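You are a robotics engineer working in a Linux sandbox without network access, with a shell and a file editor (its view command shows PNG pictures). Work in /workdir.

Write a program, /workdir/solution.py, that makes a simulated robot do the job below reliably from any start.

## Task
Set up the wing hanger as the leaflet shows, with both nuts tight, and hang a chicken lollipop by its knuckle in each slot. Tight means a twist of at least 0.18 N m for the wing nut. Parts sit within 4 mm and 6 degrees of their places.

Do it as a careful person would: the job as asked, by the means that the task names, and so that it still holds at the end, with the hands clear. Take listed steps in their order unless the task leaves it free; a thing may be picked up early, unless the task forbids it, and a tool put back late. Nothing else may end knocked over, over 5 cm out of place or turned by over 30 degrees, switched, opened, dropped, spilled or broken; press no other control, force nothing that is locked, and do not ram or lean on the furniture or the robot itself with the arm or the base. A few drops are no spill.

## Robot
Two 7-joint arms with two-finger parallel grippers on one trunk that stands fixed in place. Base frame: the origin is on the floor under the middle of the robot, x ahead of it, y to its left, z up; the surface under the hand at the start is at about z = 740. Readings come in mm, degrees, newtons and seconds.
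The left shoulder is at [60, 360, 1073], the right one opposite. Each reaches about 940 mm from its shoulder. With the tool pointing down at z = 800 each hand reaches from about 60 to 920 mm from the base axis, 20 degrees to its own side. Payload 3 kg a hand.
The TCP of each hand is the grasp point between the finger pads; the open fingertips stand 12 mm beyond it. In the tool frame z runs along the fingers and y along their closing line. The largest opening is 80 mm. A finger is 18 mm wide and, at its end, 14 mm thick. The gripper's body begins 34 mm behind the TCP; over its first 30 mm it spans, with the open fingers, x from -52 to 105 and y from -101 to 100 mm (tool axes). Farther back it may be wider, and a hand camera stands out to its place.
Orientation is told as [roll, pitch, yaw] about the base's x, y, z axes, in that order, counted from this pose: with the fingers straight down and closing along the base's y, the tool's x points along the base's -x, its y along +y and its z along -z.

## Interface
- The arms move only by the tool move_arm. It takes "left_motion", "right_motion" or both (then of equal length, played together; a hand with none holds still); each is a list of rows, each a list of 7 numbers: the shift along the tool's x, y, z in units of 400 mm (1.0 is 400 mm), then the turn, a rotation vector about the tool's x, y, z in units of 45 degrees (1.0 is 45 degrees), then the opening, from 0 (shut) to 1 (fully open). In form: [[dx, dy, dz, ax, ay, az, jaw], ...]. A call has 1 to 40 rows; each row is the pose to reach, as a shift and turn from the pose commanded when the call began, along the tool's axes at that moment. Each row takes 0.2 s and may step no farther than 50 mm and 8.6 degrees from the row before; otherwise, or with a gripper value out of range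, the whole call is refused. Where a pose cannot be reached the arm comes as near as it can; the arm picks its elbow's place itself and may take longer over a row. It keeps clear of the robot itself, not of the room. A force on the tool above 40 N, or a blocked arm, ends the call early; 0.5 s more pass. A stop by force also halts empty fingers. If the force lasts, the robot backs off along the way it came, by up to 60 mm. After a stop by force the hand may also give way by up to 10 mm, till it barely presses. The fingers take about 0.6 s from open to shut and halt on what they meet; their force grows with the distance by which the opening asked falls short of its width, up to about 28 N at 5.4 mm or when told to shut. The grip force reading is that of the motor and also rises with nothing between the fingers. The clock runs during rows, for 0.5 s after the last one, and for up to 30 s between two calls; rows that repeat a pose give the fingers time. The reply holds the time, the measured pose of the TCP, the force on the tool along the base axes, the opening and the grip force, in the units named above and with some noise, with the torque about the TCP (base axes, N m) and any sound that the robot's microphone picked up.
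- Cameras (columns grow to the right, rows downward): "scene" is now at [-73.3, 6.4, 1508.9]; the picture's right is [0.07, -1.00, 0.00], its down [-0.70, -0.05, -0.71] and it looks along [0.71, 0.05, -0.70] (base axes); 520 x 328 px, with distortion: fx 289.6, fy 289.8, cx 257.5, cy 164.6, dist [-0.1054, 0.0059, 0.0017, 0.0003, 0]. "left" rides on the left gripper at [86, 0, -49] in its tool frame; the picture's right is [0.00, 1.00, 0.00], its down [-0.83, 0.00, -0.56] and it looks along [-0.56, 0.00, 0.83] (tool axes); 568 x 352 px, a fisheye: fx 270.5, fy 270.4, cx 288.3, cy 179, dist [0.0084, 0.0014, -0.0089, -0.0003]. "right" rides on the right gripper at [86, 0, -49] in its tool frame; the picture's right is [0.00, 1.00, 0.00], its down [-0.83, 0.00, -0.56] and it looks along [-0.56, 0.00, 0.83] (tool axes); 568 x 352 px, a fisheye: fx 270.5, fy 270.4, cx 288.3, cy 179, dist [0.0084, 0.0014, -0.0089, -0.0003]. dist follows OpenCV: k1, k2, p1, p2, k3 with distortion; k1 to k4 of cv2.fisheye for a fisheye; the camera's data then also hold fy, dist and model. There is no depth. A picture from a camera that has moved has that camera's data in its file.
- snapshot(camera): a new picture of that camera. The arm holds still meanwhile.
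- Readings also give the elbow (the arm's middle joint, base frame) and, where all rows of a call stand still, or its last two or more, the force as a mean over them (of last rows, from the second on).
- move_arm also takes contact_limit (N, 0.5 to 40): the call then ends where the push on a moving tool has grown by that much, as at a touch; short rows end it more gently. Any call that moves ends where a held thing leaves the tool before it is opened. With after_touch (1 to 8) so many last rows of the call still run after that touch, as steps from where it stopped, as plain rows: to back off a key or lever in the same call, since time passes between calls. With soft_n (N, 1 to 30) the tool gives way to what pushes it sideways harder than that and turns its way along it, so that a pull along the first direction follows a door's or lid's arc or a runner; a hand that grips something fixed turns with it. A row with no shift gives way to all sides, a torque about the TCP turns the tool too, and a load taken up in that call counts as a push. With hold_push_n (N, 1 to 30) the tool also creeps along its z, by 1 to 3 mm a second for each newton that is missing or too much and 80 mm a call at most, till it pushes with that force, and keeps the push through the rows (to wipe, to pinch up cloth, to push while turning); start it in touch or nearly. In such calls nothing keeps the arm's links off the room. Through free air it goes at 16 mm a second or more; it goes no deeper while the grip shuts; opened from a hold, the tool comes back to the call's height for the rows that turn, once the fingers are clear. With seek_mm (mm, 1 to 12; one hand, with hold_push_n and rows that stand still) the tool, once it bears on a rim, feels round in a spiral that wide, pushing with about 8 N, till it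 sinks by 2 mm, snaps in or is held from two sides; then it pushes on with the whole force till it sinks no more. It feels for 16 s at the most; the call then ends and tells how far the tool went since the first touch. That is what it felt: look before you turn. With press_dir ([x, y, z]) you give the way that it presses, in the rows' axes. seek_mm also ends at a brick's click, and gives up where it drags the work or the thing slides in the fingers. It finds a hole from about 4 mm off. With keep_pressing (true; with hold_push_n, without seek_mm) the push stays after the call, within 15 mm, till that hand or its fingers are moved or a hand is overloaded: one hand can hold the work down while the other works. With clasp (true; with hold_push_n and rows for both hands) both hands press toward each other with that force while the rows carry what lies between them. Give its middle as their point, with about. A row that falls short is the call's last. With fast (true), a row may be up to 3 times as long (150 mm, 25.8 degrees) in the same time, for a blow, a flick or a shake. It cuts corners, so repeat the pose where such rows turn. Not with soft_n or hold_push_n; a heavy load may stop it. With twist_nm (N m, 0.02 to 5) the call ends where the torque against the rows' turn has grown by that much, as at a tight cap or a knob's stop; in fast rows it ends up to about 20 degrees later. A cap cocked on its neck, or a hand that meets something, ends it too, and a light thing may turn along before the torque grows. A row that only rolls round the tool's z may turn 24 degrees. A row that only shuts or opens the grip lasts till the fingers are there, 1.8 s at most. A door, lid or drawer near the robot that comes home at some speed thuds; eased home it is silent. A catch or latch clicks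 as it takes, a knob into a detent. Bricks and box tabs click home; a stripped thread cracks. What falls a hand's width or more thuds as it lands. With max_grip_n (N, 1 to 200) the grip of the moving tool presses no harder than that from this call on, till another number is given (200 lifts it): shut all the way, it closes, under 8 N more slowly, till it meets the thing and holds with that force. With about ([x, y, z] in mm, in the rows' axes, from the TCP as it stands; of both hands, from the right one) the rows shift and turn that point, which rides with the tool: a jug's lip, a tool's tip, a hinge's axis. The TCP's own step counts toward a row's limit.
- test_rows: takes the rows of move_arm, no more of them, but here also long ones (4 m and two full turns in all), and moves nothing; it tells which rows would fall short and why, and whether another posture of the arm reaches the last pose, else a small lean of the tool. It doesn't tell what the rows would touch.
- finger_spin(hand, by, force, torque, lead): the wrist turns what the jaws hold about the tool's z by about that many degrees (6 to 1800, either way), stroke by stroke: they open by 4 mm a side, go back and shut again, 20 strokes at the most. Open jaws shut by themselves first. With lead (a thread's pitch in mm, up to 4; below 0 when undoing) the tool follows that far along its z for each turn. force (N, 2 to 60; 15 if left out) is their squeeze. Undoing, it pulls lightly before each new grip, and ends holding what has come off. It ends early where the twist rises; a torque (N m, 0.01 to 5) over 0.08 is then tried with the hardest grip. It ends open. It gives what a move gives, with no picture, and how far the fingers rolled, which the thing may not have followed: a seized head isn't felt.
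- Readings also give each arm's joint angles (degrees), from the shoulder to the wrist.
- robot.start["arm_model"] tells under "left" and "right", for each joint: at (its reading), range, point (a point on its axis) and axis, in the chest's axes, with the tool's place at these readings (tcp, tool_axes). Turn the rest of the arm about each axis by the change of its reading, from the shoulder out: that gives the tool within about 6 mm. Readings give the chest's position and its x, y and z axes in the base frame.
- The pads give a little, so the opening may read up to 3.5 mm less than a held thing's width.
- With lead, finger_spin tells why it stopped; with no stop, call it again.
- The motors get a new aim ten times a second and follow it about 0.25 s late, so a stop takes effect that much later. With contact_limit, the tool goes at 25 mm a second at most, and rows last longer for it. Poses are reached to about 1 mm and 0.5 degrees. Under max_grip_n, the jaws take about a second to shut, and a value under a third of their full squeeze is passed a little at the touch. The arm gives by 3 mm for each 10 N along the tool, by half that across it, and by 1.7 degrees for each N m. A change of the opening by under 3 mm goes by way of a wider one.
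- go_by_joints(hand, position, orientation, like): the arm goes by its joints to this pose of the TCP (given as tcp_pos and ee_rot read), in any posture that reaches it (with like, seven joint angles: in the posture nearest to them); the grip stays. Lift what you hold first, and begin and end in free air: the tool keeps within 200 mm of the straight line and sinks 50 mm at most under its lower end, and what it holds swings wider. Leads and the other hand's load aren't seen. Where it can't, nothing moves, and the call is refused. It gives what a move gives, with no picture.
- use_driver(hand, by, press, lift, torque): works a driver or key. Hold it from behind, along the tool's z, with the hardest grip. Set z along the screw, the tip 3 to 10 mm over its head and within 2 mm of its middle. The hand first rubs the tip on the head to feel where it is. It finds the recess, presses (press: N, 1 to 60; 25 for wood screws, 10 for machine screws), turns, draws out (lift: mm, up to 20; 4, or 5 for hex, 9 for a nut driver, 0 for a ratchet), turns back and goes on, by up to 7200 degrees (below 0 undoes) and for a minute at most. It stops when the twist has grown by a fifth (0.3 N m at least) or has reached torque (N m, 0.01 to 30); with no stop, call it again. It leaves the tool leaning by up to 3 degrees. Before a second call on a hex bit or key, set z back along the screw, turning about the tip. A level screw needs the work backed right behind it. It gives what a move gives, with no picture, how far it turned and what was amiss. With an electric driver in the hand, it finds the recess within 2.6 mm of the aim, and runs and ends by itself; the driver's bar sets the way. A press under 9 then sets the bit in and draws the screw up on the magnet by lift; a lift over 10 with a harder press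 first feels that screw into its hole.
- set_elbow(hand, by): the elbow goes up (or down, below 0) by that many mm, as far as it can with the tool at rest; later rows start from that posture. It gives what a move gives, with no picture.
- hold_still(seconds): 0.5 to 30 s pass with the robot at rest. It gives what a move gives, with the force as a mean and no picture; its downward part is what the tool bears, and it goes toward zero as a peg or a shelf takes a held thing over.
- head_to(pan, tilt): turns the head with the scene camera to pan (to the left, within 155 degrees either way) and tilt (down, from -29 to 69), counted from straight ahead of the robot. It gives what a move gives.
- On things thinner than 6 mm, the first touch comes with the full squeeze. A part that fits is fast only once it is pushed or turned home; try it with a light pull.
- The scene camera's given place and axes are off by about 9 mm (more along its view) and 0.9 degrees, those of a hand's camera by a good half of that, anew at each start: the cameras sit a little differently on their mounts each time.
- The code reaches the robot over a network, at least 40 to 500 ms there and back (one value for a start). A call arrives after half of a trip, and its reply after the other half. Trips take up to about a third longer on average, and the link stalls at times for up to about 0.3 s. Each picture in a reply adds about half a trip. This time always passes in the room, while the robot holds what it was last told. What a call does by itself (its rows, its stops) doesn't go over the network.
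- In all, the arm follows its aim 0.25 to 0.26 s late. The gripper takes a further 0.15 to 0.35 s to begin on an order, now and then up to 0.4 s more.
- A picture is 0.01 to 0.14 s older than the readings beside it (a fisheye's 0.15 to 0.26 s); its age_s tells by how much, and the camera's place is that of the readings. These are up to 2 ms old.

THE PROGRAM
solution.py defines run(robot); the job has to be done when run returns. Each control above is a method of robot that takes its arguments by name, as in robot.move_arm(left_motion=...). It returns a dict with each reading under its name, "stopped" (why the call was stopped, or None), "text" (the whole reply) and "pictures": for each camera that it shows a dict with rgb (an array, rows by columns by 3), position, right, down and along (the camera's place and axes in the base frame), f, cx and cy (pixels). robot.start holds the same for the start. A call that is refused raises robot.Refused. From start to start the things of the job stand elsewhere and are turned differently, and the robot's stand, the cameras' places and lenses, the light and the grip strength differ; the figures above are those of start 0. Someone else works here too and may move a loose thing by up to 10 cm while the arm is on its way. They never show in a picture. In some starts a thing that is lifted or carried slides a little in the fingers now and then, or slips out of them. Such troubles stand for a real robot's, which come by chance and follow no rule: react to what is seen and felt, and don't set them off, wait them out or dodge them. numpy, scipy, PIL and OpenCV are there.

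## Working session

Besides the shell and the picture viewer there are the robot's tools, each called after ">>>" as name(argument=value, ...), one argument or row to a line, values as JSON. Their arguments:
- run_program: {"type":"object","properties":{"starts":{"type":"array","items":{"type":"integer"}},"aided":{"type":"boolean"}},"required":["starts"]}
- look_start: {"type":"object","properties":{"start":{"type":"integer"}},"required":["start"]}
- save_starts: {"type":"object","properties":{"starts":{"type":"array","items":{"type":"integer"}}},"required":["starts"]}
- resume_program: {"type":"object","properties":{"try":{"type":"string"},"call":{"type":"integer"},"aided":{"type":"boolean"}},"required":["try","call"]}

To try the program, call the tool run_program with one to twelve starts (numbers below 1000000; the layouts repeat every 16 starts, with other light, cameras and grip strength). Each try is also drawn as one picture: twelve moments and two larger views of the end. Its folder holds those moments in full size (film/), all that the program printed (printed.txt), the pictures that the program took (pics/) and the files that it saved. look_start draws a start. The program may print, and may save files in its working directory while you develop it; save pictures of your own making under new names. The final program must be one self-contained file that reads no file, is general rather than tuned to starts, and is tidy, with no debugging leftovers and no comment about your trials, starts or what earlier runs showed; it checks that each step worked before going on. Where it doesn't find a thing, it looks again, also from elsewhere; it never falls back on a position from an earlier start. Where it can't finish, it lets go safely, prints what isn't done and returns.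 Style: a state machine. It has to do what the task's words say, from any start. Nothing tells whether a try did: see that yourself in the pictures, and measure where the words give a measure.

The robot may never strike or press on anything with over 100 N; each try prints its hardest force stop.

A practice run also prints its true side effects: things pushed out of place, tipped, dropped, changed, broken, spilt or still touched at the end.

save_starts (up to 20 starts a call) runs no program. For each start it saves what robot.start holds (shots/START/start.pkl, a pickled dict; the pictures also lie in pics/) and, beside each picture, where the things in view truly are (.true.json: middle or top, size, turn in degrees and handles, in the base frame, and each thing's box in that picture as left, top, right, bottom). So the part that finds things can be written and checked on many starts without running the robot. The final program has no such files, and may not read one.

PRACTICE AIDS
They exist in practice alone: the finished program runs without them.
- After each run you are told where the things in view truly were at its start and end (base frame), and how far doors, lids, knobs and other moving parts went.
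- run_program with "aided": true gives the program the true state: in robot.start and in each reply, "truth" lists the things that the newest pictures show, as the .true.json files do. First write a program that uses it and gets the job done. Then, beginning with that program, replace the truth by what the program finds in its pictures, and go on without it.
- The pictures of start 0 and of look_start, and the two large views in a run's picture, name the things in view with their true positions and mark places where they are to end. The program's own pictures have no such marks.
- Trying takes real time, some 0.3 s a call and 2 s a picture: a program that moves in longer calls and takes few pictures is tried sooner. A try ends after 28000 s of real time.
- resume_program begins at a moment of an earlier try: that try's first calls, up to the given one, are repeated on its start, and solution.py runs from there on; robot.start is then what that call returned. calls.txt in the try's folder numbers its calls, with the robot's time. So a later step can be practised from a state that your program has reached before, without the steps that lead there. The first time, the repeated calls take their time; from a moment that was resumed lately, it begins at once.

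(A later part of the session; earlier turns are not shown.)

```bash
cd /workdir; cat src/p3.py src/p4.py
```

```text
from p2 import *


# ---------------------------------------------------------------------------------------------------- the things

POST_Y, SLOT_YS = 125.0, (69.0, 23.0, -23.0, -69.0)
BOARD_THICKNESS, HOLDER_HEIGHT = 10.0, 20.0
UPRIGHT = 25.0
STUD = Cone(3, 102, 3, 116, 7)


def pan_edges():
    sockets = [row for y, (size, sign) in product((POST_Y, -POST_Y), ((22.5, -1), (15.3, 1)))
               for row in face(rectangle(size, size, y), 32.2, 3.8, sign)]
    return prism(rectangle(130, 300), 1.5, 18, 7, sign=1) + sockets


def post_parts():
    shaft = [row for row in prism(rectangle(13.7, 13.7), 0, 100, 5, crease=True) if 30 < row[0][2] < 100]
    top = face(rectangle(13.7, 13.7), 100, 2.7) + face(circle(3, 8), 117, 9)
    return [[Edges(shaft)], [Edges(top), STUD]]


def lying_post_parts():
    upper = [row for row in prism(rectangle(13.7, 13.7), 0, 100, 3, crease=True) if row[0][0] < -6.8]
    return [[Edges([row for row in upper if (0 < row[0][2] < 100) == along])] for along in (True, False)]


def rail_shape():
    cuts = [-93.0] + [y + side * 5.4 for y in SLOT_YS[::-1] for side in (-1, 1)] + [93.0]
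    half = [(21.8, -140)]
    for a, b in zip(cuts[::2], cuts[1::2]):
        half += [(21.8, a), (39.4, a), (44, a + 4.6), (44, b - 4.6), (39.4, b), (21.8, b)]
    half += [(21.8, 140)]
    holes = face(circle(4.3, 8, POST_Y), 4, 9) + face(circle(4.3, 8, -POST_Y), 4, 9)
    return [Placed([Edges(prism(half + [(-x, -y) for x, y in half], 0, 4, 6) + holes)], rigid(yaw=90))]


def nut_shape():
    outline = [(7.6, 3), (10.1, 4), (16.3, 10.4), (16.3, 17.3), (14.3, 20.3), (10.3, 20.3), (8, 17.9), (6.5, 10.5)]
    wing = [Edges([row for row in prism(outline, -1.8, 1.8, 2.2, crease=True) if row[0][0] > 7.3 or row[0][1] > 10.5])]
    foot = [row for row in prism(circle(8, 20), 0, 1, 9, crease=True) if row[0][2] == 0]
    top = [row for row in prism(circle(6.9, 18), 9, 11, 9, crease=True) if row[0][2] == 11 and abs(row[0][1]) > 1.5]
    return [Edges(foot + top + face(circle(3.3, 9), 11, 9)), Cone(8, 0, 6.9, 11, 4),
            Placed(wing, rigid(roll=90)), Placed(wing, rigid(yaw=180, roll=90))]


PAN_SHAPE = [Edges(pan_edges())]
PAN_FRONT = [Edges([row for row in pan_edges() if row[0][0] < 0])]       # what the rail does not hide of it
MEAT = Bulb((0, 3, 9, 15, 22, 30, 37, 41), (11.5, 14.9, 17.3, 17.7, 16.8, 13.6, 8.7, 5), 28)
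KNUCKLE = Bulb((66.5, 69.5, 75, 80.5, 84), (4.2, 7.5, 9, 7.8, 3.8), 20)
LEAFLET_SHEET = rigid(pitch=-62) @ rigid((150, 0, 0))
LEAFLET_SHAPE = [Placed([Edges(face(rectangle(300, 420), 0, 14, -1))], LEAFLET_SHEET)]


def balls_along(a, b, radius):
    """Overlapping balls (x, y, z, radius) from one point to another."""
    return np.linspace((*a, radius), (*b, radius), 2 + int(norm(np.subtract(b, a)) / (1.2 * radius)))


def balls_at(pose, balls):
    return np.c_[mapped(pose, balls[:, :3]), balls[:, 3]]


PAN_BALLS = np.vstack([balls_along((-64, y, 12), (64, y, 12), 6) for y in (-149, 149)]
                      + [balls_along((x, -149, 12), (x, 149, 12), 6) for x in (-65, 65)]
                      + [balls_along((0, y, 10), (0, y, 20), 16) for y in (-POST_Y, POST_Y)])
LEAFLET_BALLS = balls_at(LEAFLET_SHEET, np.vstack([balls_along((x, -195, -12), (x, 195, -12), 24)
                                                   for x in range(-140, 141, 28)]))


def lying(tilt, height, middle, spin=0.0):
    """A pose of rest with the thing's axis tilted toward x and its middle at a height over the origin."""
    return rigid(height * Z, 0, tilt) @ rigid(-middle * Z, spin)


def colour_step(views, rich, pale, weights, share=50):
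    """By how much the given share of the rich points at least is more strongly coloured than the pale ones."""
    steps = []
    for view in views:
        a, b = (sample(view.tone, view.project(points))[view.shows(points)] @ weights for points in (rich, pale))
        if len(a) and len(b):
            steps.append(np.percentile(a, 100 - share) - np.median(b))
    return np.mean(steps) if steps else 0.0


def post_score(views, pose):
    """A standing post mirrors what is around it, so its shaft may be faint. A lying one is a silvery bar."""
    sides, ends = (likeness(part, views, pose)[0] for part in POST.parts_in(pose))
    if tilt_of(pose) < UPRIGHT:
        return min(sides + 0.1, ends)
    bar = np.linspace((-7, 0, 9), (-7, 0, 91), 6)
    beside = np.vstack([bar + (0, 13, 0), bar - (0, 13, 0)])
    contrast = colour_step(views, mapped(pose, beside), mapped(pose, bar), [-1, 1, 1], 80)
    return 0.6 * min(sides, ends + 0.2, contrast) + 0.15 * likeness([STUD], views, pose)[0]


def rail_score(views, pose):
    return likeness(RAIL.shape, views, pose)[0]


def nut_score(views, pose):
    """A nut is greyer than what it lies on."""
    around = mapped(pose, 9 * Z) + [(x, y, -8) for x, y in circle(27, 16)]
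    metal = mapped(pose, [(0, 0, 3), (0, 0, 7), (11, 0, 9), (-11, 0, 9), (12.5, 0, 15), (-12.5, 0, 15)])
    greyness = np.clip(colour_step(views, around, metal, [0, 1, 1], 75), -1, 0.6)
    return likeness(NUT.shape, views, pose)[0] + 0.2 * greyness


def lollipop_score(views, pose):
    """A lollipop has red meat and a pale knuckle, where a drumette is of one colour. Mostly it stands or lies flat."""
    odd = np.clip(min(tilt_of(pose), abs(tilt_of(pose) - LOLLIPOP.lying_tilt)) - 3, 0, 10)
    meat = mapped(pose, [(x, y, 14) for x, y in circle(8, 8)])
    knuckle = mapped(pose, [(x, y, 76) for x, y in circle(4, 6)])
    colour = min(colour_step(views, meat, knuckle, [-0.7, 1, 1]), 1.5)
    return likeness(LOLLIPOP.shape, views, pose)[0] + 0.3 * colour - 0.009 * odd


@dataclass(eq=False)
class Grip:
    height: float            # of the grasp point over the thing's foot
    gaps: tuple              # the least and the most that the shut jaws may read
    opening: float           # of the jaws before and after


@dataclass(eq=False)
class Kind:
    """What is known of a kind of thing. Its z runs up from its foot; the jaws close on it along its y."""
    name: str
    parts: list              # of its shape, each of which has to show
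    balls: np.ndarray        # the room that it takes
    rests: list              # the usual ways in which it rests, each with the yaws worth trying
    odd_rests: list          # the ways in which it may come to rest after a fall
    middle: float            # the height of the point that stands out in a picture
    grip: Grip               # when it stands
    side_grip: Grip          # when it lies
    lying_tilt: float        # of its axis when it lies on a level surface
    period: float            # the turn after which it is the same again; 0 if it is round
    score: object            # tells how well views show it in a pose
    least_scores: tuple      # that count as seeing it from afar and from close by
    lying_parts: list = None

    @property
    def shape(self):
        return sum(self.parts, [])

    def parts_in(self, pose):
        return self.lying_parts if self.lying_parts and tilt_of(pose) > UPRIGHT else self.parts


ANY_PART_OF_NUT = (1.5, 39)  # a lying nut may roll over between the closing jaws
POST = Kind("post", post_parts(), balls_along((0, 0, 9), (0, 0, 110), 9),
            rests=[(rigid(), range(0, 90, 15))],
            odd_rests=[(lying(90, 7, 55), range(first, first + 180, 6)) for first in (0, 180)],
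            middle=55, grip=Grip(88, (10.5, 17.5), 36), side_grip=Grip(86, (10.5, 17.5), 30), lying_tilt=90,
            period=90, score=post_score, least_scores=(0.225, 0.3), lying_parts=lying_post_parts())
RAIL = Kind("rail", [rail_shape()],
            np.vstack([balls_along((-x, y, z), (x, y, z), 10)
                       for x, y, z in ((85, -36, 4), (132, -13, 4), (132, 13, 4), (85, 36, 4), (40, 0, 13))]),
            rests=[(rigid(), range(0, 180, 5))],
            odd_rests=[(rigid(height * Z, roll=roll), range(0, 360, 5)) for height, roll in ((10, 12), (14, 19))],
            middle=4, grip=Grip(19.5, (7.5, 12.5), 36), side_grip=None, lying_tilt=0,
            period=180, score=rail_score, least_scores=(0.4, 0.4))
NUT = Kind("nut", [nut_shape()], balls_along((-8, 0, 10), (8, 0, 10), 10),
           rests=[(rigid(), range(0, 180, 15))] + [(lying(tilt, 7, 9, spin), range(0, 360, 15))
                                                   for tilt, spin in ((96, 77), (96, 103), (117, 90))],
           odd_rests=[(lying(180, 11.3, 9, 90), range(0, 180, 15)), (lying(51, 11.5, 9), range(0, 360, 15))],
           middle=9, grip=Grip(23.5, (1.5, 5.5), 28), side_grip=Grip(14, ANY_PART_OF_NUT, 48), lying_tilt=96,
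           period=180, score=nut_score, least_scores=(0.31, 0.31))
LOLLIPOP = Kind("lollipop", [[MEAT, Cone(4, 43, 4, 66, 8), KNUCKLE]],
                np.array([(0, 0, 18, 18), (0, 0, 42, 8), (0, 0, 58, 6), (0, 0, 75, 9)]),
                rests=[(rigid(), [0]), (lying(99, 18, 18), range(0, 360, 6))],
                odd_rests=[(lying(tilt, 18, 18), range(0, 360, 9)) for tilt in (40, 63, 81, 119)],
                middle=18, grip=Grip(79, (12.5, 20.5), 34), side_grip=Grip(75, (12.5, 21), 36), lying_tilt=99,
                period=0, score=lollipop_score, least_scores=(0.81, 0.81))
MEAT_GRIP, LENGTHWISE_NUT_GRIP = Grip(19, (25.5, 42.5), 54), Grip(10, ANY_PART_OF_NUT, 40)


@dataclass(eq=False)
class Thing:
    kind: Kind
    pose: np.ndarray
    score: float = 0.0

    @property
    def middle(self):
        return mapped(self.pose, self.kind.middle * Z)

    @property
    def upright(self):
        return tilt_of(self.pose) < UPRIGHT

    @property
    def direction(self):
        """The bearing from a lying thing's foot to its top; for a nut on its head, across the wings."""
        return bearing(self.pose[:3, 2]) if tilt_of(self.pose) < 150 else yaw_of(self.pose) + 90

    @property
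    def shape(self):
        return sum(self.kind.parts_in(self.pose), [])

    @property
    def balls(self):
        return balls_at(self.pose, self.kind.balls)

    @property
    def bottom(self):
        return (self.balls[:, 2] - self.balls[:, 3]).min()

    def seen_from(self, frame):
        return Thing(self.kind, inverse(frame) @ self.pose, self.score)

    def carried_by(self, frame):
        return Thing(self.kind, frame @ self.pose, self.score)


# ---------------------------------------------------------------------------------------------------- finding

def find_pan(view, centre, span):
    """The pose of the dark oblong within span of the centre that best matches the pan, or None."""
    light = np.log(cv2.GaussianBlur(view.rgb, (0, 0), 1).mean(2, dtype=np.float32) + 8)
    places = grid(span, 10) + centre + 10 * Z
    inside = grid(40, 20) * [1, 3, 0]
    sides = [np.linspace(a, b, 7) for a, b in (((-85, -130, 0), (-85, 130, 0)), ((90, -130, 0), (90, 130, 0)),
                                               ((-50, 170, 0), (50, 170, 0)), ((-50, -170, 0), (50, -170, 0)))]
    guesses = []
    for yaw in range(-90, 90, 4):
        dark, *around = (np.median(sample(light, view.project(places[:, None] + mapped(rigid(yaw=yaw), points))), 1)
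                         for points in (inside, *sides))
        contrast = (np.min(around, 0) + np.mean(around, 0)) / 2 - dark
        if contrast.max() > 0.3:
            guesses.append(rigid(places[contrast.argmax()] - 10 * Z, yaw))
    if not guesses:
        return None
    _, pose = sweep([PAN_SHAPE], [view], guesses, grid(45, 3), 1.5)[0]
    return fit(PAN_SHAPE, [view], pose, [15, 15, 0, 0, 0, 5])[0]


def find_leaflet(view, seen_pan, pan):
    """The pose of the leaflet, or None. The view is first turned till the pan that it shows is in its true place."""
    seen, true = (unit((pose[:3, 3] - view.eye) @ view.axes) for pose in (seen_pan, pan))
    view.remount(np.r_[0, 0, 0, np.degrees(np.cross(seen, true))])
    poses = [pan @ rigid((170, 30, -BOARD_THICKNESS), yaw) for yaw in range(-30, 31, 3)]
    score, pose = sweep([LEAFLET_SHAPE], [view], poses, grid(150, 6), 1.5)[0]
    return pose if score > 0.15 else None


def sweep(parts, views, poses, shifts, blur):
    """Each of the poses at the shift that suits it best, with its likeness; the best come first."""
    found = []
    for pose in poses:
        scores = np.min([likeness(part, views, pose, shifts, blur) for part in parts], 0)
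        found.append((scores.max(), rigid(shifts[scores.argmax()]) @ pose))
    return sorted(found, key=lambda guess: -guess[0])


def blobs(kind, views, centre, span):
    """Places around the centre where something of a nut's or a lollipop's size stands out in all views."""
    step, window, least = (1.5, 31, 0.15) if kind is NUT else (3.0, 41, 0.3)
    points = grid(span + 40, step) + centre + (kind.middle - 4) * Z
    points = points.reshape(round(np.sqrt(len(points))), -1, 3)
    maps = []
    for view in views:
        rgb = sample(view.rgb, view.project(points))
        odd = tone_of(rgb) - tone_of(cv2.medianBlur(rgb, window))
        salience = np.minimum(norm(odd, axis=2), 1.0) if kind is NUT else odd[..., 1]
        maps.append(cv2.GaussianBlur(salience * view.shows(points), (0, 0), 3.5))
    salience = np.min(maps, 0)
    peaks = (salience == cv2.dilate(salience, np.ones((13, 13)))) & (salience > least)
    peaks &= np.abs(points - centre)[..., :2].max(2) <= span
    return points[peaks][np.argsort(-salience[peaks])]


def outlines(kind, rest, yaws, views, centre, span):
    """Places around the centre where the edges in the views suggest a post or the rail, the likeliest first."""
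    step, used = (3, views) if kind is POST and tilt_of(rest) < UPRIGHT else (4, views[:1])
    best = [sweep(kind.parts_in(rest), used, [rigid(tile, yaw) @ rest for yaw in yaws], grid(32, step), step / 2)[0]
            for tile in grid(span + 29, 60) + centre]
    return [thing.middle for thing in ranked(Thing(kind, pose, score) for score, pose in best)]


def ranked(things):
    return sorted(things, key=lambda thing: -thing.score)


def refine(thing, views):
    """The thing, fitted to the views and scored. A post shows its height and its lean badly, so those stay."""
    kind = thing.kind
    lean = 6.0 if kind is RAIL or kind is not POST and not thing.upright else 0.0
    rise = 0.0 if kind is POST else 4.0
    pose, _ = fit(thing.shape, views, thing.pose, [4, 4, rise, lean, lean, 8], pivot=rigid(thing.middle))
    return Thing(kind, pose, kind.score(views, pose))


def recognise(kind, groups, views, point, floors):
    """The ways in which a thing may rest near the point; a later group of rests is tried if none is certain yet."""
    step, things = 2.0 if kind is NUT else 3.0, []
    for rests in groups:
        guesses = []
        for (rest, yaws), height in product(rests, floors):
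            poses = [rigid((*point[:2], height), yaw) @ rest for yaw in yaws]
            score, pose = sweep(kind.parts_in(rest), views, poses, grid(12, step), step / 2)[0]
            guesses.append(Thing(kind, pose, score))
        things += [refine(guess, views) for guess in ranked(guesses)[:4]]
        if any(thing.score > 1.18 * kind.least_scores[1] for thing in things):
            break
    return things


def detect(kind, groups, views, centre, span, taken, floors, close):
    """The things of this kind within span of a centre on the board's level, but not inside the taken balls.

    floors tells at which heights such a thing may rest at a point.
    """
    def free(point):
        outside = (norm(taken[:, :3] - point, axis=1) > taken[:, 3] + 3).all()
        return outside and floors(kind, point) and all(view.shows(point) for view in views)

    points = (blobs(kind, views, centre, span) if kind in (NUT, LOLLIPOP)
              else outlines(kind, *groups[0][0], views, centre, span))
    points = [centre, *filter(free, points)][:5 if kind is RAIL else 10]
    things = []
    for thing in ranked(sum((recognise(kind, groups, views, point, floors(kind, point)) for point in points), [])):
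        resting = thing.middle[2] > centre[2] - BOARD_THICKNESS - 3 and thing.bottom < centre[2] + HOLDER_HEIGHT + 4
        if thing.score > kind.least_scores[close] and resting and free(thing.middle):
            things += [] if any(overlap(thing, other, views) for other in things) else [thing]
    return things


def overlap(one, other, views):
    """Whether two things take much the same room, or would but for their distance from the camera, and so are one."""
    a, b, ray = one.balls, other.balls, one.middle - views[0].eye
    reach = (1.3 if one.kind is POST else 0.65) * (a[:, 3:] + b[:, 3])
    slide = ray / ray[2] * (other.middle[2] - one.middle[2])
    return any((cdist(a[:, :3] + shift, b[:, :3]) < reach).any() for shift in (0, slide))
from p3 import *


# ---------------------------------------------------------------------------------------------------- the arms

OPEN = 80.0
WRIST_BACK, WRIST_ASIDE, ARM_LENGTH = 207.0, 88.0, 715.0
HANDS_APART = 205.0
HALF_TURN = 179.0
GIVE_PER_NEWTON = np.array([0.15, 0.15, 0.3])


class Setback(Exception):
    """A step did not go as planned."""


def wrist_of(pose):
    return mapped(tool_frame(pose), -WRIST_BACK * Z)


class Hand:
    """One arm with its gripper and camera. aim is the commanded pose, load the thing that it holds."""

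    def __init__(self, robot, side):
        self.robot, self.side, self.reply = robot, side, robot.start
        self.sign = 1 if side == "left" else -1
        first_joint = np.array(robot.start["arm_model"][side]["point"][0])
        self.shoulder = robot.start["chest position"] + first_joint @ np.array(robot.start["chest axes"])
        self.rest_pose = at(self.shoulder + [285, 15 * self.sign, -33])
        self.aim = self.rest_pose
        self.aim, self.jaw = self.pose, OPEN
        self.mount = np.zeros(6)
        self.load = None

    def reading(self, name):
        return np.array(self.reply[f"{self.side}_{name}"])

    @property
    def pose(self):
        turn = rigid(self.reading("tcp_pos"), *self.reading("ee_rot")[::-1])
        return tool_pose(turn @ DOWN, self.aim[3])

    @property
    def gap(self):
        return float(self.reading("finger_gap"))

    def slack(self, pose):
        """By how much the arm could stretch beyond the pose, or come nearer to where the other hand rests."""
        along, wrist = tool_frame(pose)[:3, 2], wrist_of(pose)
        arm = wrist - self.shoulder
        return min(ARM_LENGTH - np.hypot(arm @ along, norm(np.cross(arm, along)) - WRIST_ASIDE),
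                   apart(wrist, self.rest_pose[:3] * [1, -1, 1]) - HANDS_APART)

    def easy_yaw(self, point):
        """The yaw at which the wrist is in the middle of its range."""
        return bearing(point[:3] - self.shoulder) - 45 * self.sign

    def easy_turn(self, point, yaw):
        """The yaw, give or take whole turns, that winds the wrist least."""
        return self.easy_yaw(point) + wrap(yaw - self.easy_yaw(point))

    def winding(self, pose):
        """About how far the wrist is from the middle of its range."""
        return pose[3] - self.easy_yaw(pose) - self.sign * max(0, pose[4])

    def reaches(self, pose):
        return self.slack(pose) > 6 and abs(self.winding(pose)) < 145

    def drawn_in(self, pose, slack=20):
        """The pose, moved toward the shoulder till it is within reach."""
        while self.slack(pose) < slack and apart(pose, self.shoulder) > 100:
            pose = moved(pose, 5 * heading(bearing(self.shoulder - pose[:3])))
        return pose

    def rows(self, poses, jaw):
        base = inverse(tool_frame(self.aim))
        steps = [base @ tool_frame(pose) for pose in poses]
        return [[*step[:3, 3] / 400, *Rotation.from_matrix(step[:3, :3]).as_rotvec(degrees=True) / 45, jaw / OPEN]
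                for step in steps]

    def send(self, poses, jaw, **options):
        """Plays the poses; False if the hand stopped on the way or fell short."""
        while poses:
            within = np.abs(np.array(poses[:40])[:, 3] - self.aim[3]) < HALF_TURN + 0.5
            count = len(within) if within.all() else within.argmin()
            self.reply = self.robot.move_arm(**{f"{self.side}_motion": self.rows(poses[:count], jaw)}, **options)
            self.aim, self.jaw, poses = poses[count - 1], jaw, poses[count:]
            short = "out of reach" in self.reply["text"] and norm((self.pose - self.aim)[:3]) > 5
            if self.reply["stopped"] or short:
                self.aim = self.pose
                return False
        return True

    def path(self, stops, pace=40.0, turn=8.0):
        poses, last = [], self.aim
        for stop in stops:
            count = int(np.ceil(max(1, norm((stop - last)[:3]) / pace, norm((stop - last)[3:]) / turn)))
            poses += list(np.linspace(last, stop, count + 1)[1:])
            last = stop
        return poses

    def try_move(self, *stops, jaw=None, pace=40.0, turn=8.0, rest=0, **options):
        poses = self.path(stops, pace, turn)
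        poses += [poses[-1] if poses else self.aim] * rest
        return self.send(poses, self.jaw if jaw is None else jaw, **options)

    def move(self, *stops, **options):
        if not self.try_move(*stops, **options):
            raise Setback(f"the {self.side} arm stopped: {self.reply['stopped'] or 'out of reach'}")
        self.check_load()

    def glide(self, *stops, jaw=None, rest=0):
        """Moves through free air in legs, and keeps the elbow in between them."""
        poses = [self.drawn_in(pose, 3) for pose in self.path(stops, 30 if self.load else 42)]
        legs = np.array_split(poses, int(np.ceil(len(poses) / 6)))
        for leg in legs:
            self.straighten()
            self.move(*leg, jaw=jaw, pace=45, turn=8.3, rest=rest if leg is legs[-1] else 0)

    def park(self):
        """Goes to the pose of rest. It is reached from the front, which does not swing the elbow out."""
        risen = level(self.aim, max(self.aim[2], self.rest_pose[2] - 70))
        self.glide(risen, risen, moved(self.rest_pose, (140, 0, 0)), jaw=OPEN)
        self.glide(self.rest_pose)

    def check_load(self):
        if self.load and self.gap < 1.5:
            raise Setback(f"the {self.load.kind.name} slipped out")

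    def straighten(self):
        """Brings the elbow back over the line from shoulder to wrist; left alone it drifts out toward the walls."""
        for _ in range(4):
            joints = self.reading("joint angles")
            if abs(joints[2]) < 10:
                break
            drift, step = joints[2], np.clip(joints[2], -20, 20)
            joints[[0, 2]] += step * np.cos(np.radians(joints[1])), -step
            try:
                self.reply = self.robot.go_by_joints(hand=self.side, position=list(self.aim[:3]), like=list(joints),
                                                     orientation=list(wrap(self.aim[:2:-1])))
            except self.robot.Refused:
                break
            if abs(self.reading("joint angles")[2] - drift) < 1:
                break

    def touch(self, shift, force, pace):
        """Shifts the hand till it meets something; True if it did."""
        met = not self.try_move(moved(self.aim, shift), pace=pace, contact_limit=force)
        self.check_load()
        return met

    def seek(self, force):
        """Feels round for the hole that the load bears on the rim of, pushes it in, and eases off."""
        self.send([self.aim] * 2, self.jaw, hold_push_n=force, seek_mm=4, press_dir=list(-tool_frame(self.aim)[2, :3]))
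        self.aim = moved(self.pose, -GIVE_PER_NEWTON * self.reading("ft_force"))
        self.move(self.pose)

    def roll(self, angle, sink=0.0, rest=0, **options):
        """Turns the hand about its own axis, clockwise as seen from above."""
        parts = np.linspace(0, 1, 1 + int(np.ceil(abs(angle) / 23)))[1:]
        poses = [tool_pose(tool_frame(self.aim) @ rigid(part * sink * Z, part * angle), self.aim[3] - part * angle)
                 for part in parts]
        return self.send(poses + poses[-1:] * rest, self.jaw, **options)

    def grip(self, jaw):
        self.send([self.aim] * 2, jaw)

    def holds(self, grip):
        return grip.gaps[0] < self.gap < grip.gaps[1]

    def settle(self, pose, load):
        """Goes to the pose and takes out the error with which the arm brings the load there."""
        for _ in range(3):
            self.move(self.aim + pose - self.pose, pace=15, rest=1)
            miss = (load.carried_by(tool_frame(pose)).balls - load.carried_by(tool_frame(self.pose)).balls)[:, :3]
            if (np.abs(miss) < [0.45, 0.45, 1.2]).all():
                break

    def look(self):
        picture = self.robot.snapshot(camera=self.side)["pictures"][self.side]
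        return View(picture, self.mount, self.pose, self.gap)
```

```bash
cd /workdir; cat src/p5.py
```

```text
from p4 import *


# ---------------------------------------------------------------------------------------------------- the table

HIGHEST_CARRY = 245.0
LEFT_END = 480.0             # how far to the left of the pan a hand may go; a wall stands beyond the table
DISHES_BEGIN = -250.0        # to the right of this there is only food, in dishes that low hands have to avoid
SLOT_APPROACH = 47.0
HOVER = 58.0
SPOTS = [(x, y) for x in (-170, -135) for y in range(-60, 341, 40)]


@dataclass
class Fit:
    """How a part goes down into its place."""
    depth: float             # of the place under where the part first meets its mate
    left: float              # of that depth once the part is pushed home
    slack: float             # by how much the hand may stay higher than that
    force: float


FITS = {POST: Fit(28, 0, 12, 6), RAIL: Fit(17, 0, 6, 7), NUT: Fit(13, 6, 3, 3)}


@dataclass(eq=False)
class Place:
    """Where a thing is to end, in the pan's frame."""
    name: str
    kind: Kind
    pose: np.ndarray
    filled: bool = False
    setbacks: int = 0
    plan: object = None      # by which it was filled
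    twist: float = 0.0       # that a nut has been given, in N m
    inspected: bool = False


def places_in_order():
    sides = (("right", -POST_Y), ("left", POST_Y))
    return ([Place(f"the {side} post", POST, rigid((0, y, 4))) for side, y in sides]
            + [Place("the rail", RAIL, rigid((0, 0, 104), 90))]
            + [Place(f"the {side} wing nut", NUT, rigid((0, y, 108))) for side, y in sides]
            + [Place(f"the lollipop in {row} slot {number}", LOLLIPOP, rigid((x, y, 40)))
               for row, x in (("far", 27), ("near", -27)) for number, y in enumerate(SLOT_YS, 1)])


class Room:
    """What is known of the table top. origin is where the pan first stood, on the board."""

    def __init__(self):
        self.origin = self.pan = None
        self.home = None            # where the pan belongs, while the hanger is slid away from there
        self.places = places_in_order()
        self.leaflet = self.holder = np.zeros((0, 4))
        self.loose = []
        self.misses = []            # where a close look did not show what had been seen from afar

    @property
    def board(self):
        return self.origin[2, 3]

    @property
    def rail(self):
        return next(place for place in self.places if place.kind is RAIL)

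    @property
    def decoys(self):
        """Balls about the points that have misled twice."""
        return [(*one, 12) for one, other in combinations(self.misses, 2) if apart(one, other) < 15]

    def point(self, x, y):
        return mapped(self.origin, (x, y, 0))

    def seat(self, place):
        return self.pan @ place.pose

    def things(self, kind):
        return [thing for thing in self.loose if thing.kind is kind]

    def balls(self, but=()):
        """The room that is taken, without that of the given loose things."""
        mounted = [Thing(place.kind, self.seat(place)) for place in self.places if place.filled]
        return np.vstack([balls_at(self.pan, PAN_BALLS), self.leaflet, self.holder]
                         + [thing.balls for thing in mounted + self.loose if thing not in but])

    def tidy(self):
        """Forgets the misses, and the sightings of a kind of thing of which all are in their places."""
        wanted = {place.kind for place in self.places if not place.filled}
        self.loose, self.misses = [thing for thing in self.loose if thing.kind in wanted], []

    def floors(self, kind, point):
        """The heights at which a thing may rest at a point: in or on the posts' holder, in the pan, or elsewhere."""
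        if kind is not LOLLIPOP and mapped(inverse(self.origin), point)[1] < DISHES_BEGIN:
            return []
        if kind is POST and any(apart(ball, point) < 25 for ball in self.holder):
            return [self.board, self.board + HOLDER_HEIGHT]
        return [self.board + 4] if self.in_pan(point) else [self.board, self.board - BOARD_THICKNESS]

    def in_pan(self, point):
        return (np.abs(mapped(inverse(self.pan), point)[:2]) < (60, 145)).all()

    def find(self, kind, views, centre, span, close):
        """Notes the things that the views show; unless they are from close by, a better earlier sighting stays.

        Lying posts are sought only where no new one stands.
        """
        found, known, on_board = [], self.things(kind), level(at(centre), self.board)[:3]
        for groups in ([kind.rests], [kind.odd_rests]) if kind is POST else [[kind.rests, kind.odd_rests]]:
            taken = np.vstack([self.balls(but=known), *self.decoys])
            found += detect(kind, groups, views, on_board, span, taken, self.floors, close)
            new = [thing for thing in found if not any(overlap(thing, other, views) for other in known)]
            if any(thing.score > kind.least_scores[1] for thing in new):
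                break
        for thing in found:
            same = [other for other in self.things(kind) if overlap(thing, other, views)]
            if close or all(thing.score > other.score for other in same):
                self.loose = [other for other in self.loose if other not in same] + [thing]
        return found

    def hanger_in(self, views, kind):
        """The pan's pose by those parts of the hanger that a thing of this kind has to line up with."""
        mates = {POST: POST, RAIL: POST, NUT: RAIL, LOLLIPOP: RAIL}[kind]
        shape = [Placed(mates.shape, place.pose) for place in self.places if place.filled and place.kind is mates]
        shape += {NUT: PAN_FRONT, LOLLIPOP: []}.get(kind, PAN_SHAPE)

        def swept(guess, turn, span, step):
            turned = [guess @ rigid(yaw=yaw) for yaw in np.linspace(-turn, turn, 17)]
            return sweep([shape], views, turned, grid(span, step), 0.75 * step)[0][1]

        def fitted(guess):
            pose, _ = fit(shape, views, guess, [4, 4, 0, 0, 0, 2])
            return likeness(shape, views, pose)[0], pose

        score, pan = fitted(self.pan)
        near_score, near_pan = fitted(swept(self.pan, 4, 12, 1.5))
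        if near_score > max(0.33, 1.1 * score):
            return near_pan
        if score < 0.28:
            far_score, far_pan = fitted(swept(swept(self.pan, 32, 120, 4), 4, 6, 1.5))
            return far_pan if far_score > max(0.33, 1.4 * score) else self.pan
        return pan

    def way_out(self, place):
        """The direction in which a thing leaves its place."""
        return np.sign(place.pose[0, 3]) * self.pan[:3, 0] if place.kind is LOLLIPOP else Z

    def way_in(self, place):
        """The points by which a thing is brought round the pan; what falls in under the rail can't be got back."""
        points = {NUT: [(-110, place.pose[1, 3], 0)], LOLLIPOP: [(np.sign(place.pose[0, 3]) * 85, -185, 0)]}
        return [mapped(self.pan, point) for point in points.get(place.kind, [])]

    def staging(self, place):
        """The shift from a place to where a thing is held for a last look before it goes in."""
        if place.kind is LOLLIPOP:
            return SLOT_APPROACH * self.way_out(place) + 14 * Z
        return (FITS[place.kind].depth + 20) * Z

    def at_place(self, place, views):
        """The thing that the views show in the place or a little way out of it, or None."""
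        kind, shape = place.kind, [KNUCKLE] if place.kind is LOLLIPOP else place.kind.shape
        poses = [self.seat(place) @ rigid(yaw=yaw) for yaw in (range(0, 180, 12) if kind is NUT else [0])]
        ways = np.outer(range(0, 16 if kind is LOLLIPOP else 7, 3), self.way_out(place))
        _, pose = sweep([shape], views, poses, (grid(2, 1)[:, None] + ways).reshape(-1, 3), 1)[0]
        pose, _ = fit(shape, views, pose, [2, 2, 2, 0, 0, 0 if kind is LOLLIPOP else 5])
        return Thing(kind, pose) if likeness(shape, views, pose)[0] > 0.15 else None

    def sits(self, thing, place):
        """Whether the thing is in its place; a lollipop is easily set right, so it is judged strictly at first."""
        allowed = 2.6 if place.kind is LOLLIPOP and not place.setbacks else 3.2
        return thing is not None and norm(thing.pose[:3, 3] - self.seat(place)[:3, 3]) < allowed


def clearance(balls, pose, jaw, load=None, tips=True):
    """The least distance between the balls and the hand at a pose with its load."""
    half = jaw / 2
    boxes = np.array([(-9, 9, half + 14, 0, 12), (-9, 9, half + 23, -8, 0), (-9, 9, half + 33, -17, -8),
                      (-12, 12, half + 52, -34, -17), (-45, 45, 101, -48, -34), (-52, 88, 101, -60, -48),
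                      (-52, 105, 101, -250, -60)][0 if tips else 2:])
    low, high = boxes[:, [0, 2, 3]] * [1, -1, 1], boxes[:, [1, 2, 4]]
    local = mapped(inverse(tool_frame(pose)), balls[:, :3])
    gaps = norm(local[:, None] - np.clip(local[:, None], low, high), axis=2) - balls[:, 3:]
    return min(gaps.min(), spacing(np.c_[local, balls[:, 3]], load.balls)) if load else gaps.min()


def spacing(one, other):
    """The least distance between two sets of balls."""
    return (cdist(one[:, :3], other[:, :3]) - one[:, 3:] - other[:, 3]).min()


# ---------------------------------------------------------------------------------------------------- planning

PITCHES = (0, -12, -24)
HOME, FORWARD, BACK = 0, -115, 60        # how far the hanger may be slid over the board
LEANS = (77, 60, 40)         # of the fingers against the axis of a thing that they set upright
LAYING_GRIPS = {POST: [(POST.side_grip, 0)],         # each with the turn of the hand against the lying thing
                NUT: [(NUT.side_grip if abs(turn) < 45 else LENGTHWISE_NUT_GRIP, turn) for turn in range(-66, 89, 22)],
                LOLLIPOP: [(MEAT_GRIP, turn) for turn in range(-45, 46, 15)]}
BODY_CORNERS = [(x, y, z) for x, z in ((-45, -34), (-52, -48), (88, -48), (105, -60)) for y in (-101, 101)]


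@dataclass(eq=False)
class Plan:
    """How a hand takes a thing and where it puts it: into its place or, as the given result, on a free spot."""
    cost: float
    hand: Hand
    thing: Thing
    grip: Grip
    pick: np.ndarray
    put: np.ndarray
    result: Thing = None
    hold: np.ndarray = None  # the hand's frame in that of the place

    @property
    def load(self):
        return self.thing.seen_from(tool_frame(self.pick))

    def grasp(self, pose):
        """The hand's pose when it holds a thing in the given pose as it does for putting it into its place."""
        return tool_pose(pose @ self.hold, self.put[3])


def holds(hand, kind, pose, pitch, turns=None):
    """The poses in which the hand holds a standing thing with its fingers leaning by the pitch."""
    return [tool_pose(pose @ rigid(kind.grip.height * Z, turn, pitch) @ DOWN, hand.easy_yaw(pose[:3, 3]))
            for turn in (range(0, 360, kind.period or 15) if turns is None else turns)]


def centred(thing):
    """The pose of the thing, shifted to rest on the origin."""
    return rigid(-np.r_[thing.balls[:, :2].mean(0), thing.bottom]) @ thing.pose


class Planner:
    """Chooses the thing, the hand and the grasp for a place."""

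    def __init__(self, room, hands):
        self.room, self.hands = room, hands
        self.failed_poses = []

    def plan(self, place, favourite, busy_hand):
        """The easiest way to fill the place, else the easiest move that makes that possible, else None."""
        things = self.room.things(place.kind)
        plans = self.ways(things, place) or [plan for thing in things for plan in self.clearings(thing, place)]
        return min(plans, default=None, key=lambda plan: plan.cost - 10 * plan.thing.score
                   - 30 * (plan.thing is favourite) - 2 * (plan.hand is busy_hand))

    def ways(self, things, place):
        steep = [thing for thing in things if tilt_of(thing.pose) < 45]
        return ([plan for thing in steep for plan in self.installs(thing, place)]
                or [plan for thing in steep for plan in self.relays(thing, place)]
                + [plan for thing in things if not thing.upright for plan in self.rightings(thing)])

    def clearings(self, thing, place):
        """Moves of the standing lollipops that leave the hand no room at the thing, the nearest one first."""
        near = [other for other in self.room.things(LOLLIPOP)
                if other is not thing and other.upright and apart(other.middle, thing.middle) < 150]
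        cleared = copy(self.room)
        cleared.loose = [other for other in cleared.loose if other not in near]
        for other in near if near and Planner(cleared, self.hands).ways([thing], place) else []:
            results = [result for result in self.standing(other) if apart(result.middle, thing.middle) > 170]
            for cost, hand, _, pick in self.picks(other, PITCHES, self.room.balls(but=[other])):
                cost += 0.3 * apart(other.middle, thing.middle)
                yield from self.set_downs(cost, hand, other, LOLLIPOP.grip, pick, results)

    def slid_pan(self, shift):
        """The pan's pose once the hanger is slid toward a shift from its home, as far as there is room and reach."""
        room, plan = self.room, self.room.rail.plan
        pan, handle = balls_at(room.pan, PAN_BALLS), up(plan.grasp(room.seat(room.rail)), HOVER)
        around = [room.leaflet, room.holder] + [thing.balls for thing in room.loose if not room.in_pan(thing.middle)]
        around = [(balls, min(8, spacing(pan, balls) - 3)) for balls in around if len(balls)]
        goal, pose = mapped(room.pan if room.home is None else room.home, (shift, 0, 0)), room.pan
        for step in np.linspace(0, goal - room.pan[:3, 3], 30):
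            blocked = any(spacing(pan + [*step, 0], balls) < least for balls, least in around)
            if blocked or not plan.hand.reaches(moved(handle, step)):
                break
            pose = rigid(step) @ room.pan
        return pose

    def roomier_pan(self, place):
        """A pose of the pan at which the hanger leaves the hand room at a thing for the place, or None."""
        for shift in (HOME, FORWARD, BACK) if self.room.rail.filled else ():
            room = copy(self.room)
            room.pan = self.slid_pan(shift)
            things = [thing for thing in room.things(place.kind) if not self.room.in_pan(thing.middle)]
            if apart(room.pan[:3, 3], self.room.pan[:3, 3]) > 15 and Planner(room, self.hands).ways(things, place):
                return room.pan
        return None

    def unloading(self, plan):
        """A plan for putting the load of a plan that has failed on a free spot, or else back where it was."""
        thing = plan.thing
        if plan.result is None:
            plans = self.set_downs(0, plan.hand, thing, plan.grip, plan.pick, self.standing(thing))
        else:
            plans = self.stand_ups(thing) if plan.result.upright and not thing.upright else self.set_downs(
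                0, plan.hand, thing, plan.grip, plan.pick, self.on_spots(thing, centred(plan.result)))
        back = Plan(0, plan.hand, thing, plan.grip, plan.pick, plan.pick, thing)
        return min((other for other in plans if other.hand is plan.hand), default=back, key=lambda other: other.cost)

    def effort(self, hand, pose, grip, balls, tips=True):
        """How awkward a pose is; infinite if it is out of reach or too tight."""
        wrist, top = wrist_of(pose), level(pose, self.room.board + HIGHEST_CARRY - 15)
        left, folded = wrist[1] - self.room.origin[1, 3], max(0, 520 - apart(wrist, hand.shoulder))
        lowest = mapped(tool_frame(pose), BODY_CORNERS)[:, 2].min() - self.room.board
        if left > LEFT_END or lowest < -6 or pose[4] < -37 or abs(pose[5]) > 22:
            return np.inf
        if not (hand.reaches(pose) and hand.reaches(top)):
            return np.inf
        free = clearance(balls, pose, grip.opening, tips=tips)
        failed = sum(norm((pose - other) * [1, 1, 1, 1.5, 2, 2]) < 20 for other in self.failed_poses)
        return (np.inf if free < 1 else 0.5 * max(0, 18 - free) + 0.04 * max(0, 50 - hand.slack(pose))
                + 0.02 * abs(pose[3]) + (0.1 + 0.0015 * folded) * max(0, -pose[4]) + 0.04 * max(0, left - 150)
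                + 0.5 * abs(pose[5]) + 15 * failed)

    def easiest(self, hand, poses, grip, balls, tips=True):
        return min(((self.effort(hand, pose, grip, balls, tips), pose) for pose in poses), key=lambda pair: pair[0])

    def picks(self, thing, pitches, balls):
        for hand, pitch in product(self.hands, pitches):
            cost, pick = self.easiest(hand, holds(hand, thing.kind, thing.pose, pitch), thing.kind.grip, balls)
            if cost < np.inf:
                yield cost, hand, pitch, pick

    def installs(self, thing, place, but=()):
        kind, seat, balls = thing.kind, self.room.seat(place), self.room.balls(but=(thing, *but))
        for cost, hand, pitch, pick in self.picks(thing, PITCHES if kind in (POST, LOLLIPOP) else [0], balls):
            easy = hand.easy_yaw(seat[:3, 3])
            turns = {LOLLIPOP: (0, -15, 15), NUT: [np.clip(0, easy - 25, easy + 55) - yaw_of(seat)]}.get(kind)
            puts = [put for put in holds(hand, kind, seat, pitch, turns)
                    if self.effort(hand, moved(put, self.room.staging(place)), kind.grip, balls, False) < np.inf]
            if puts:
                extra, put = self.easiest(hand, puts, kind.grip, balls, False)
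                if extra < np.inf:
                    yield Plan(cost + extra + 0.01 * apart(pick, put), hand, thing, kind.grip, pick, put,
                               hold=inverse(seat) @ tool_frame(put))

    def on_spots(self, thing, pose, but=()):
        """The thing in the given pose about each spot where it has room."""
        balls = self.room.balls(but=(thing, *but))
        results = [Thing(thing.kind, self.room.origin @ rigid((x, y, 0)) @ pose, thing.score) for x, y in SPOTS]
        return [result for result in results if spacing(balls, result.balls) > 22]

    def set_downs(self, cost, hand, thing, grip, pick, results):
        balls = self.room.balls(but=[thing])
        for result in results:
            put = tool_pose(result.pose @ inverse(thing.pose) @ tool_frame(pick), hand.easy_yaw(result.middle))
            extra = self.effort(hand, put, grip, balls)
            if extra < np.inf:
                yield Plan(cost + extra + 0.01 * apart(pick, put), hand, thing, grip, pick, put, result)

    def standing(self, thing):
        """The thing standing on each spot where it has room, turned in several ways."""
        turns = (90, 270) if thing.kind is RAIL else range(0, 360, 90)
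        return [result for turn in turns for result in self.on_spots(thing, rigid(yaw=turn))]

    def relays(self, thing, place):
        """Moves of a standing thing to a spot from where it can be put into its place."""
        picks = list(self.picks(thing, [0] if thing.kind is RAIL else PITCHES, self.room.balls(but=[thing])))
        for result in self.standing(thing) if picks else []:
            onward = next(self.installs(result, place, but=[thing]), None)
            for cost, hand, _, pick in picks if onward else []:
                yield from self.set_downs(cost + onward.cost, hand, thing, thing.kind.grip, pick, [result])

    def rightings(self, thing):
        if thing.kind.side_grip:
            yield from self.stand_ups(thing)
            yield from self.lays(thing)

    def stand_ups(self, thing, but=()):
        """The hand takes a lying thing by its top end and turns sideways, which sets the thing upright.

        Its camera then comes near the table, so this is not done among the dishes.
        A nut is too low for the whole turn; it is let go leaning, and tips onto its foot.
        """
        grip, balls = thing.kind.side_grip, self.room.balls(but=(thing, *but))
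        point, tilt = mapped(thing.pose, grip.height * Z), tilt_of(thing.pose)
        ways = [(lean - tilt, lean, grip.height) for lean in LEANS if -28 < lean - tilt < 20]
        if thing.kind is NUT:
            ways = [(np.clip(82 - tilt, -24, 10), 58, 20)]
        hands = self.hands if mapped(inverse(self.room.origin), point)[1] > DISHES_BEGIN else []
        for hand, (pitch, release, height) in product(hands, ways):
            pick = at(point, hand.easy_turn(point, thing.direction + 180), pitch)
            cost = self.effort(hand, pick, grip, balls)
            for result in self.on_spots(thing, rigid(), but) if cost < np.inf else []:
                put = at(result.pose[:3, 3] + height * Z, 90 * hand.sign, release)
                extra = self.effort(hand, put, grip, balls)
                if extra < np.inf:
                    yield Plan(cost + extra + 0.01 * apart(pick, put), hand, thing, grip, pick, put, result)

    def lays(self, thing):
        """The hand takes a lying thing from above and lays it on a spot from where it can be stood up."""
        kind, direction, balls = thing.kind, thing.direction, self.room.balls(but=[thing])
        rise, rolls, picks = 0, [0], []
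        if kind is LOLLIPOP:
            rise, rolls, balls = 4, (0, -20, 20), np.vstack([balls, thing.balls[-1]])
        for hand, (grip, offset), turn, pitch, roll in product(self.hands, LAYING_GRIPS[kind], (0, 180),
                                                               (*PITCHES, -36), rolls):
            point = mapped(thing.pose, grip.height * Z) + rise * Z
            pick = at(point, hand.easy_turn(point, direction + turn + offset), pitch, roll)
            picks.append((self.effort(hand, pick, grip, balls) + 0.2 * abs(offset), hand, grip, pick))
        picks = [choice for choice in sorted(picks, key=lambda choice: choice[0])[:8] if choice[0] < np.inf]
        flat = rigid(pitch=max(kind.lying_tilt - tilt_of(thing.pose), -35)) @ rigid(yaw=-direction)
        for aim in range(0, 360, 45) if picks else []:
            for result in self.on_spots(thing, centred(thing.carried_by(rigid(yaw=aim) @ flat))):
                onward = next(self.stand_ups(result, but=[thing]), None)
                for cost, hand, grip, pick in picks if onward else []:
                    yield from self.set_downs(cost + onward.cost + 10, hand, thing, grip, pick, [result])
```

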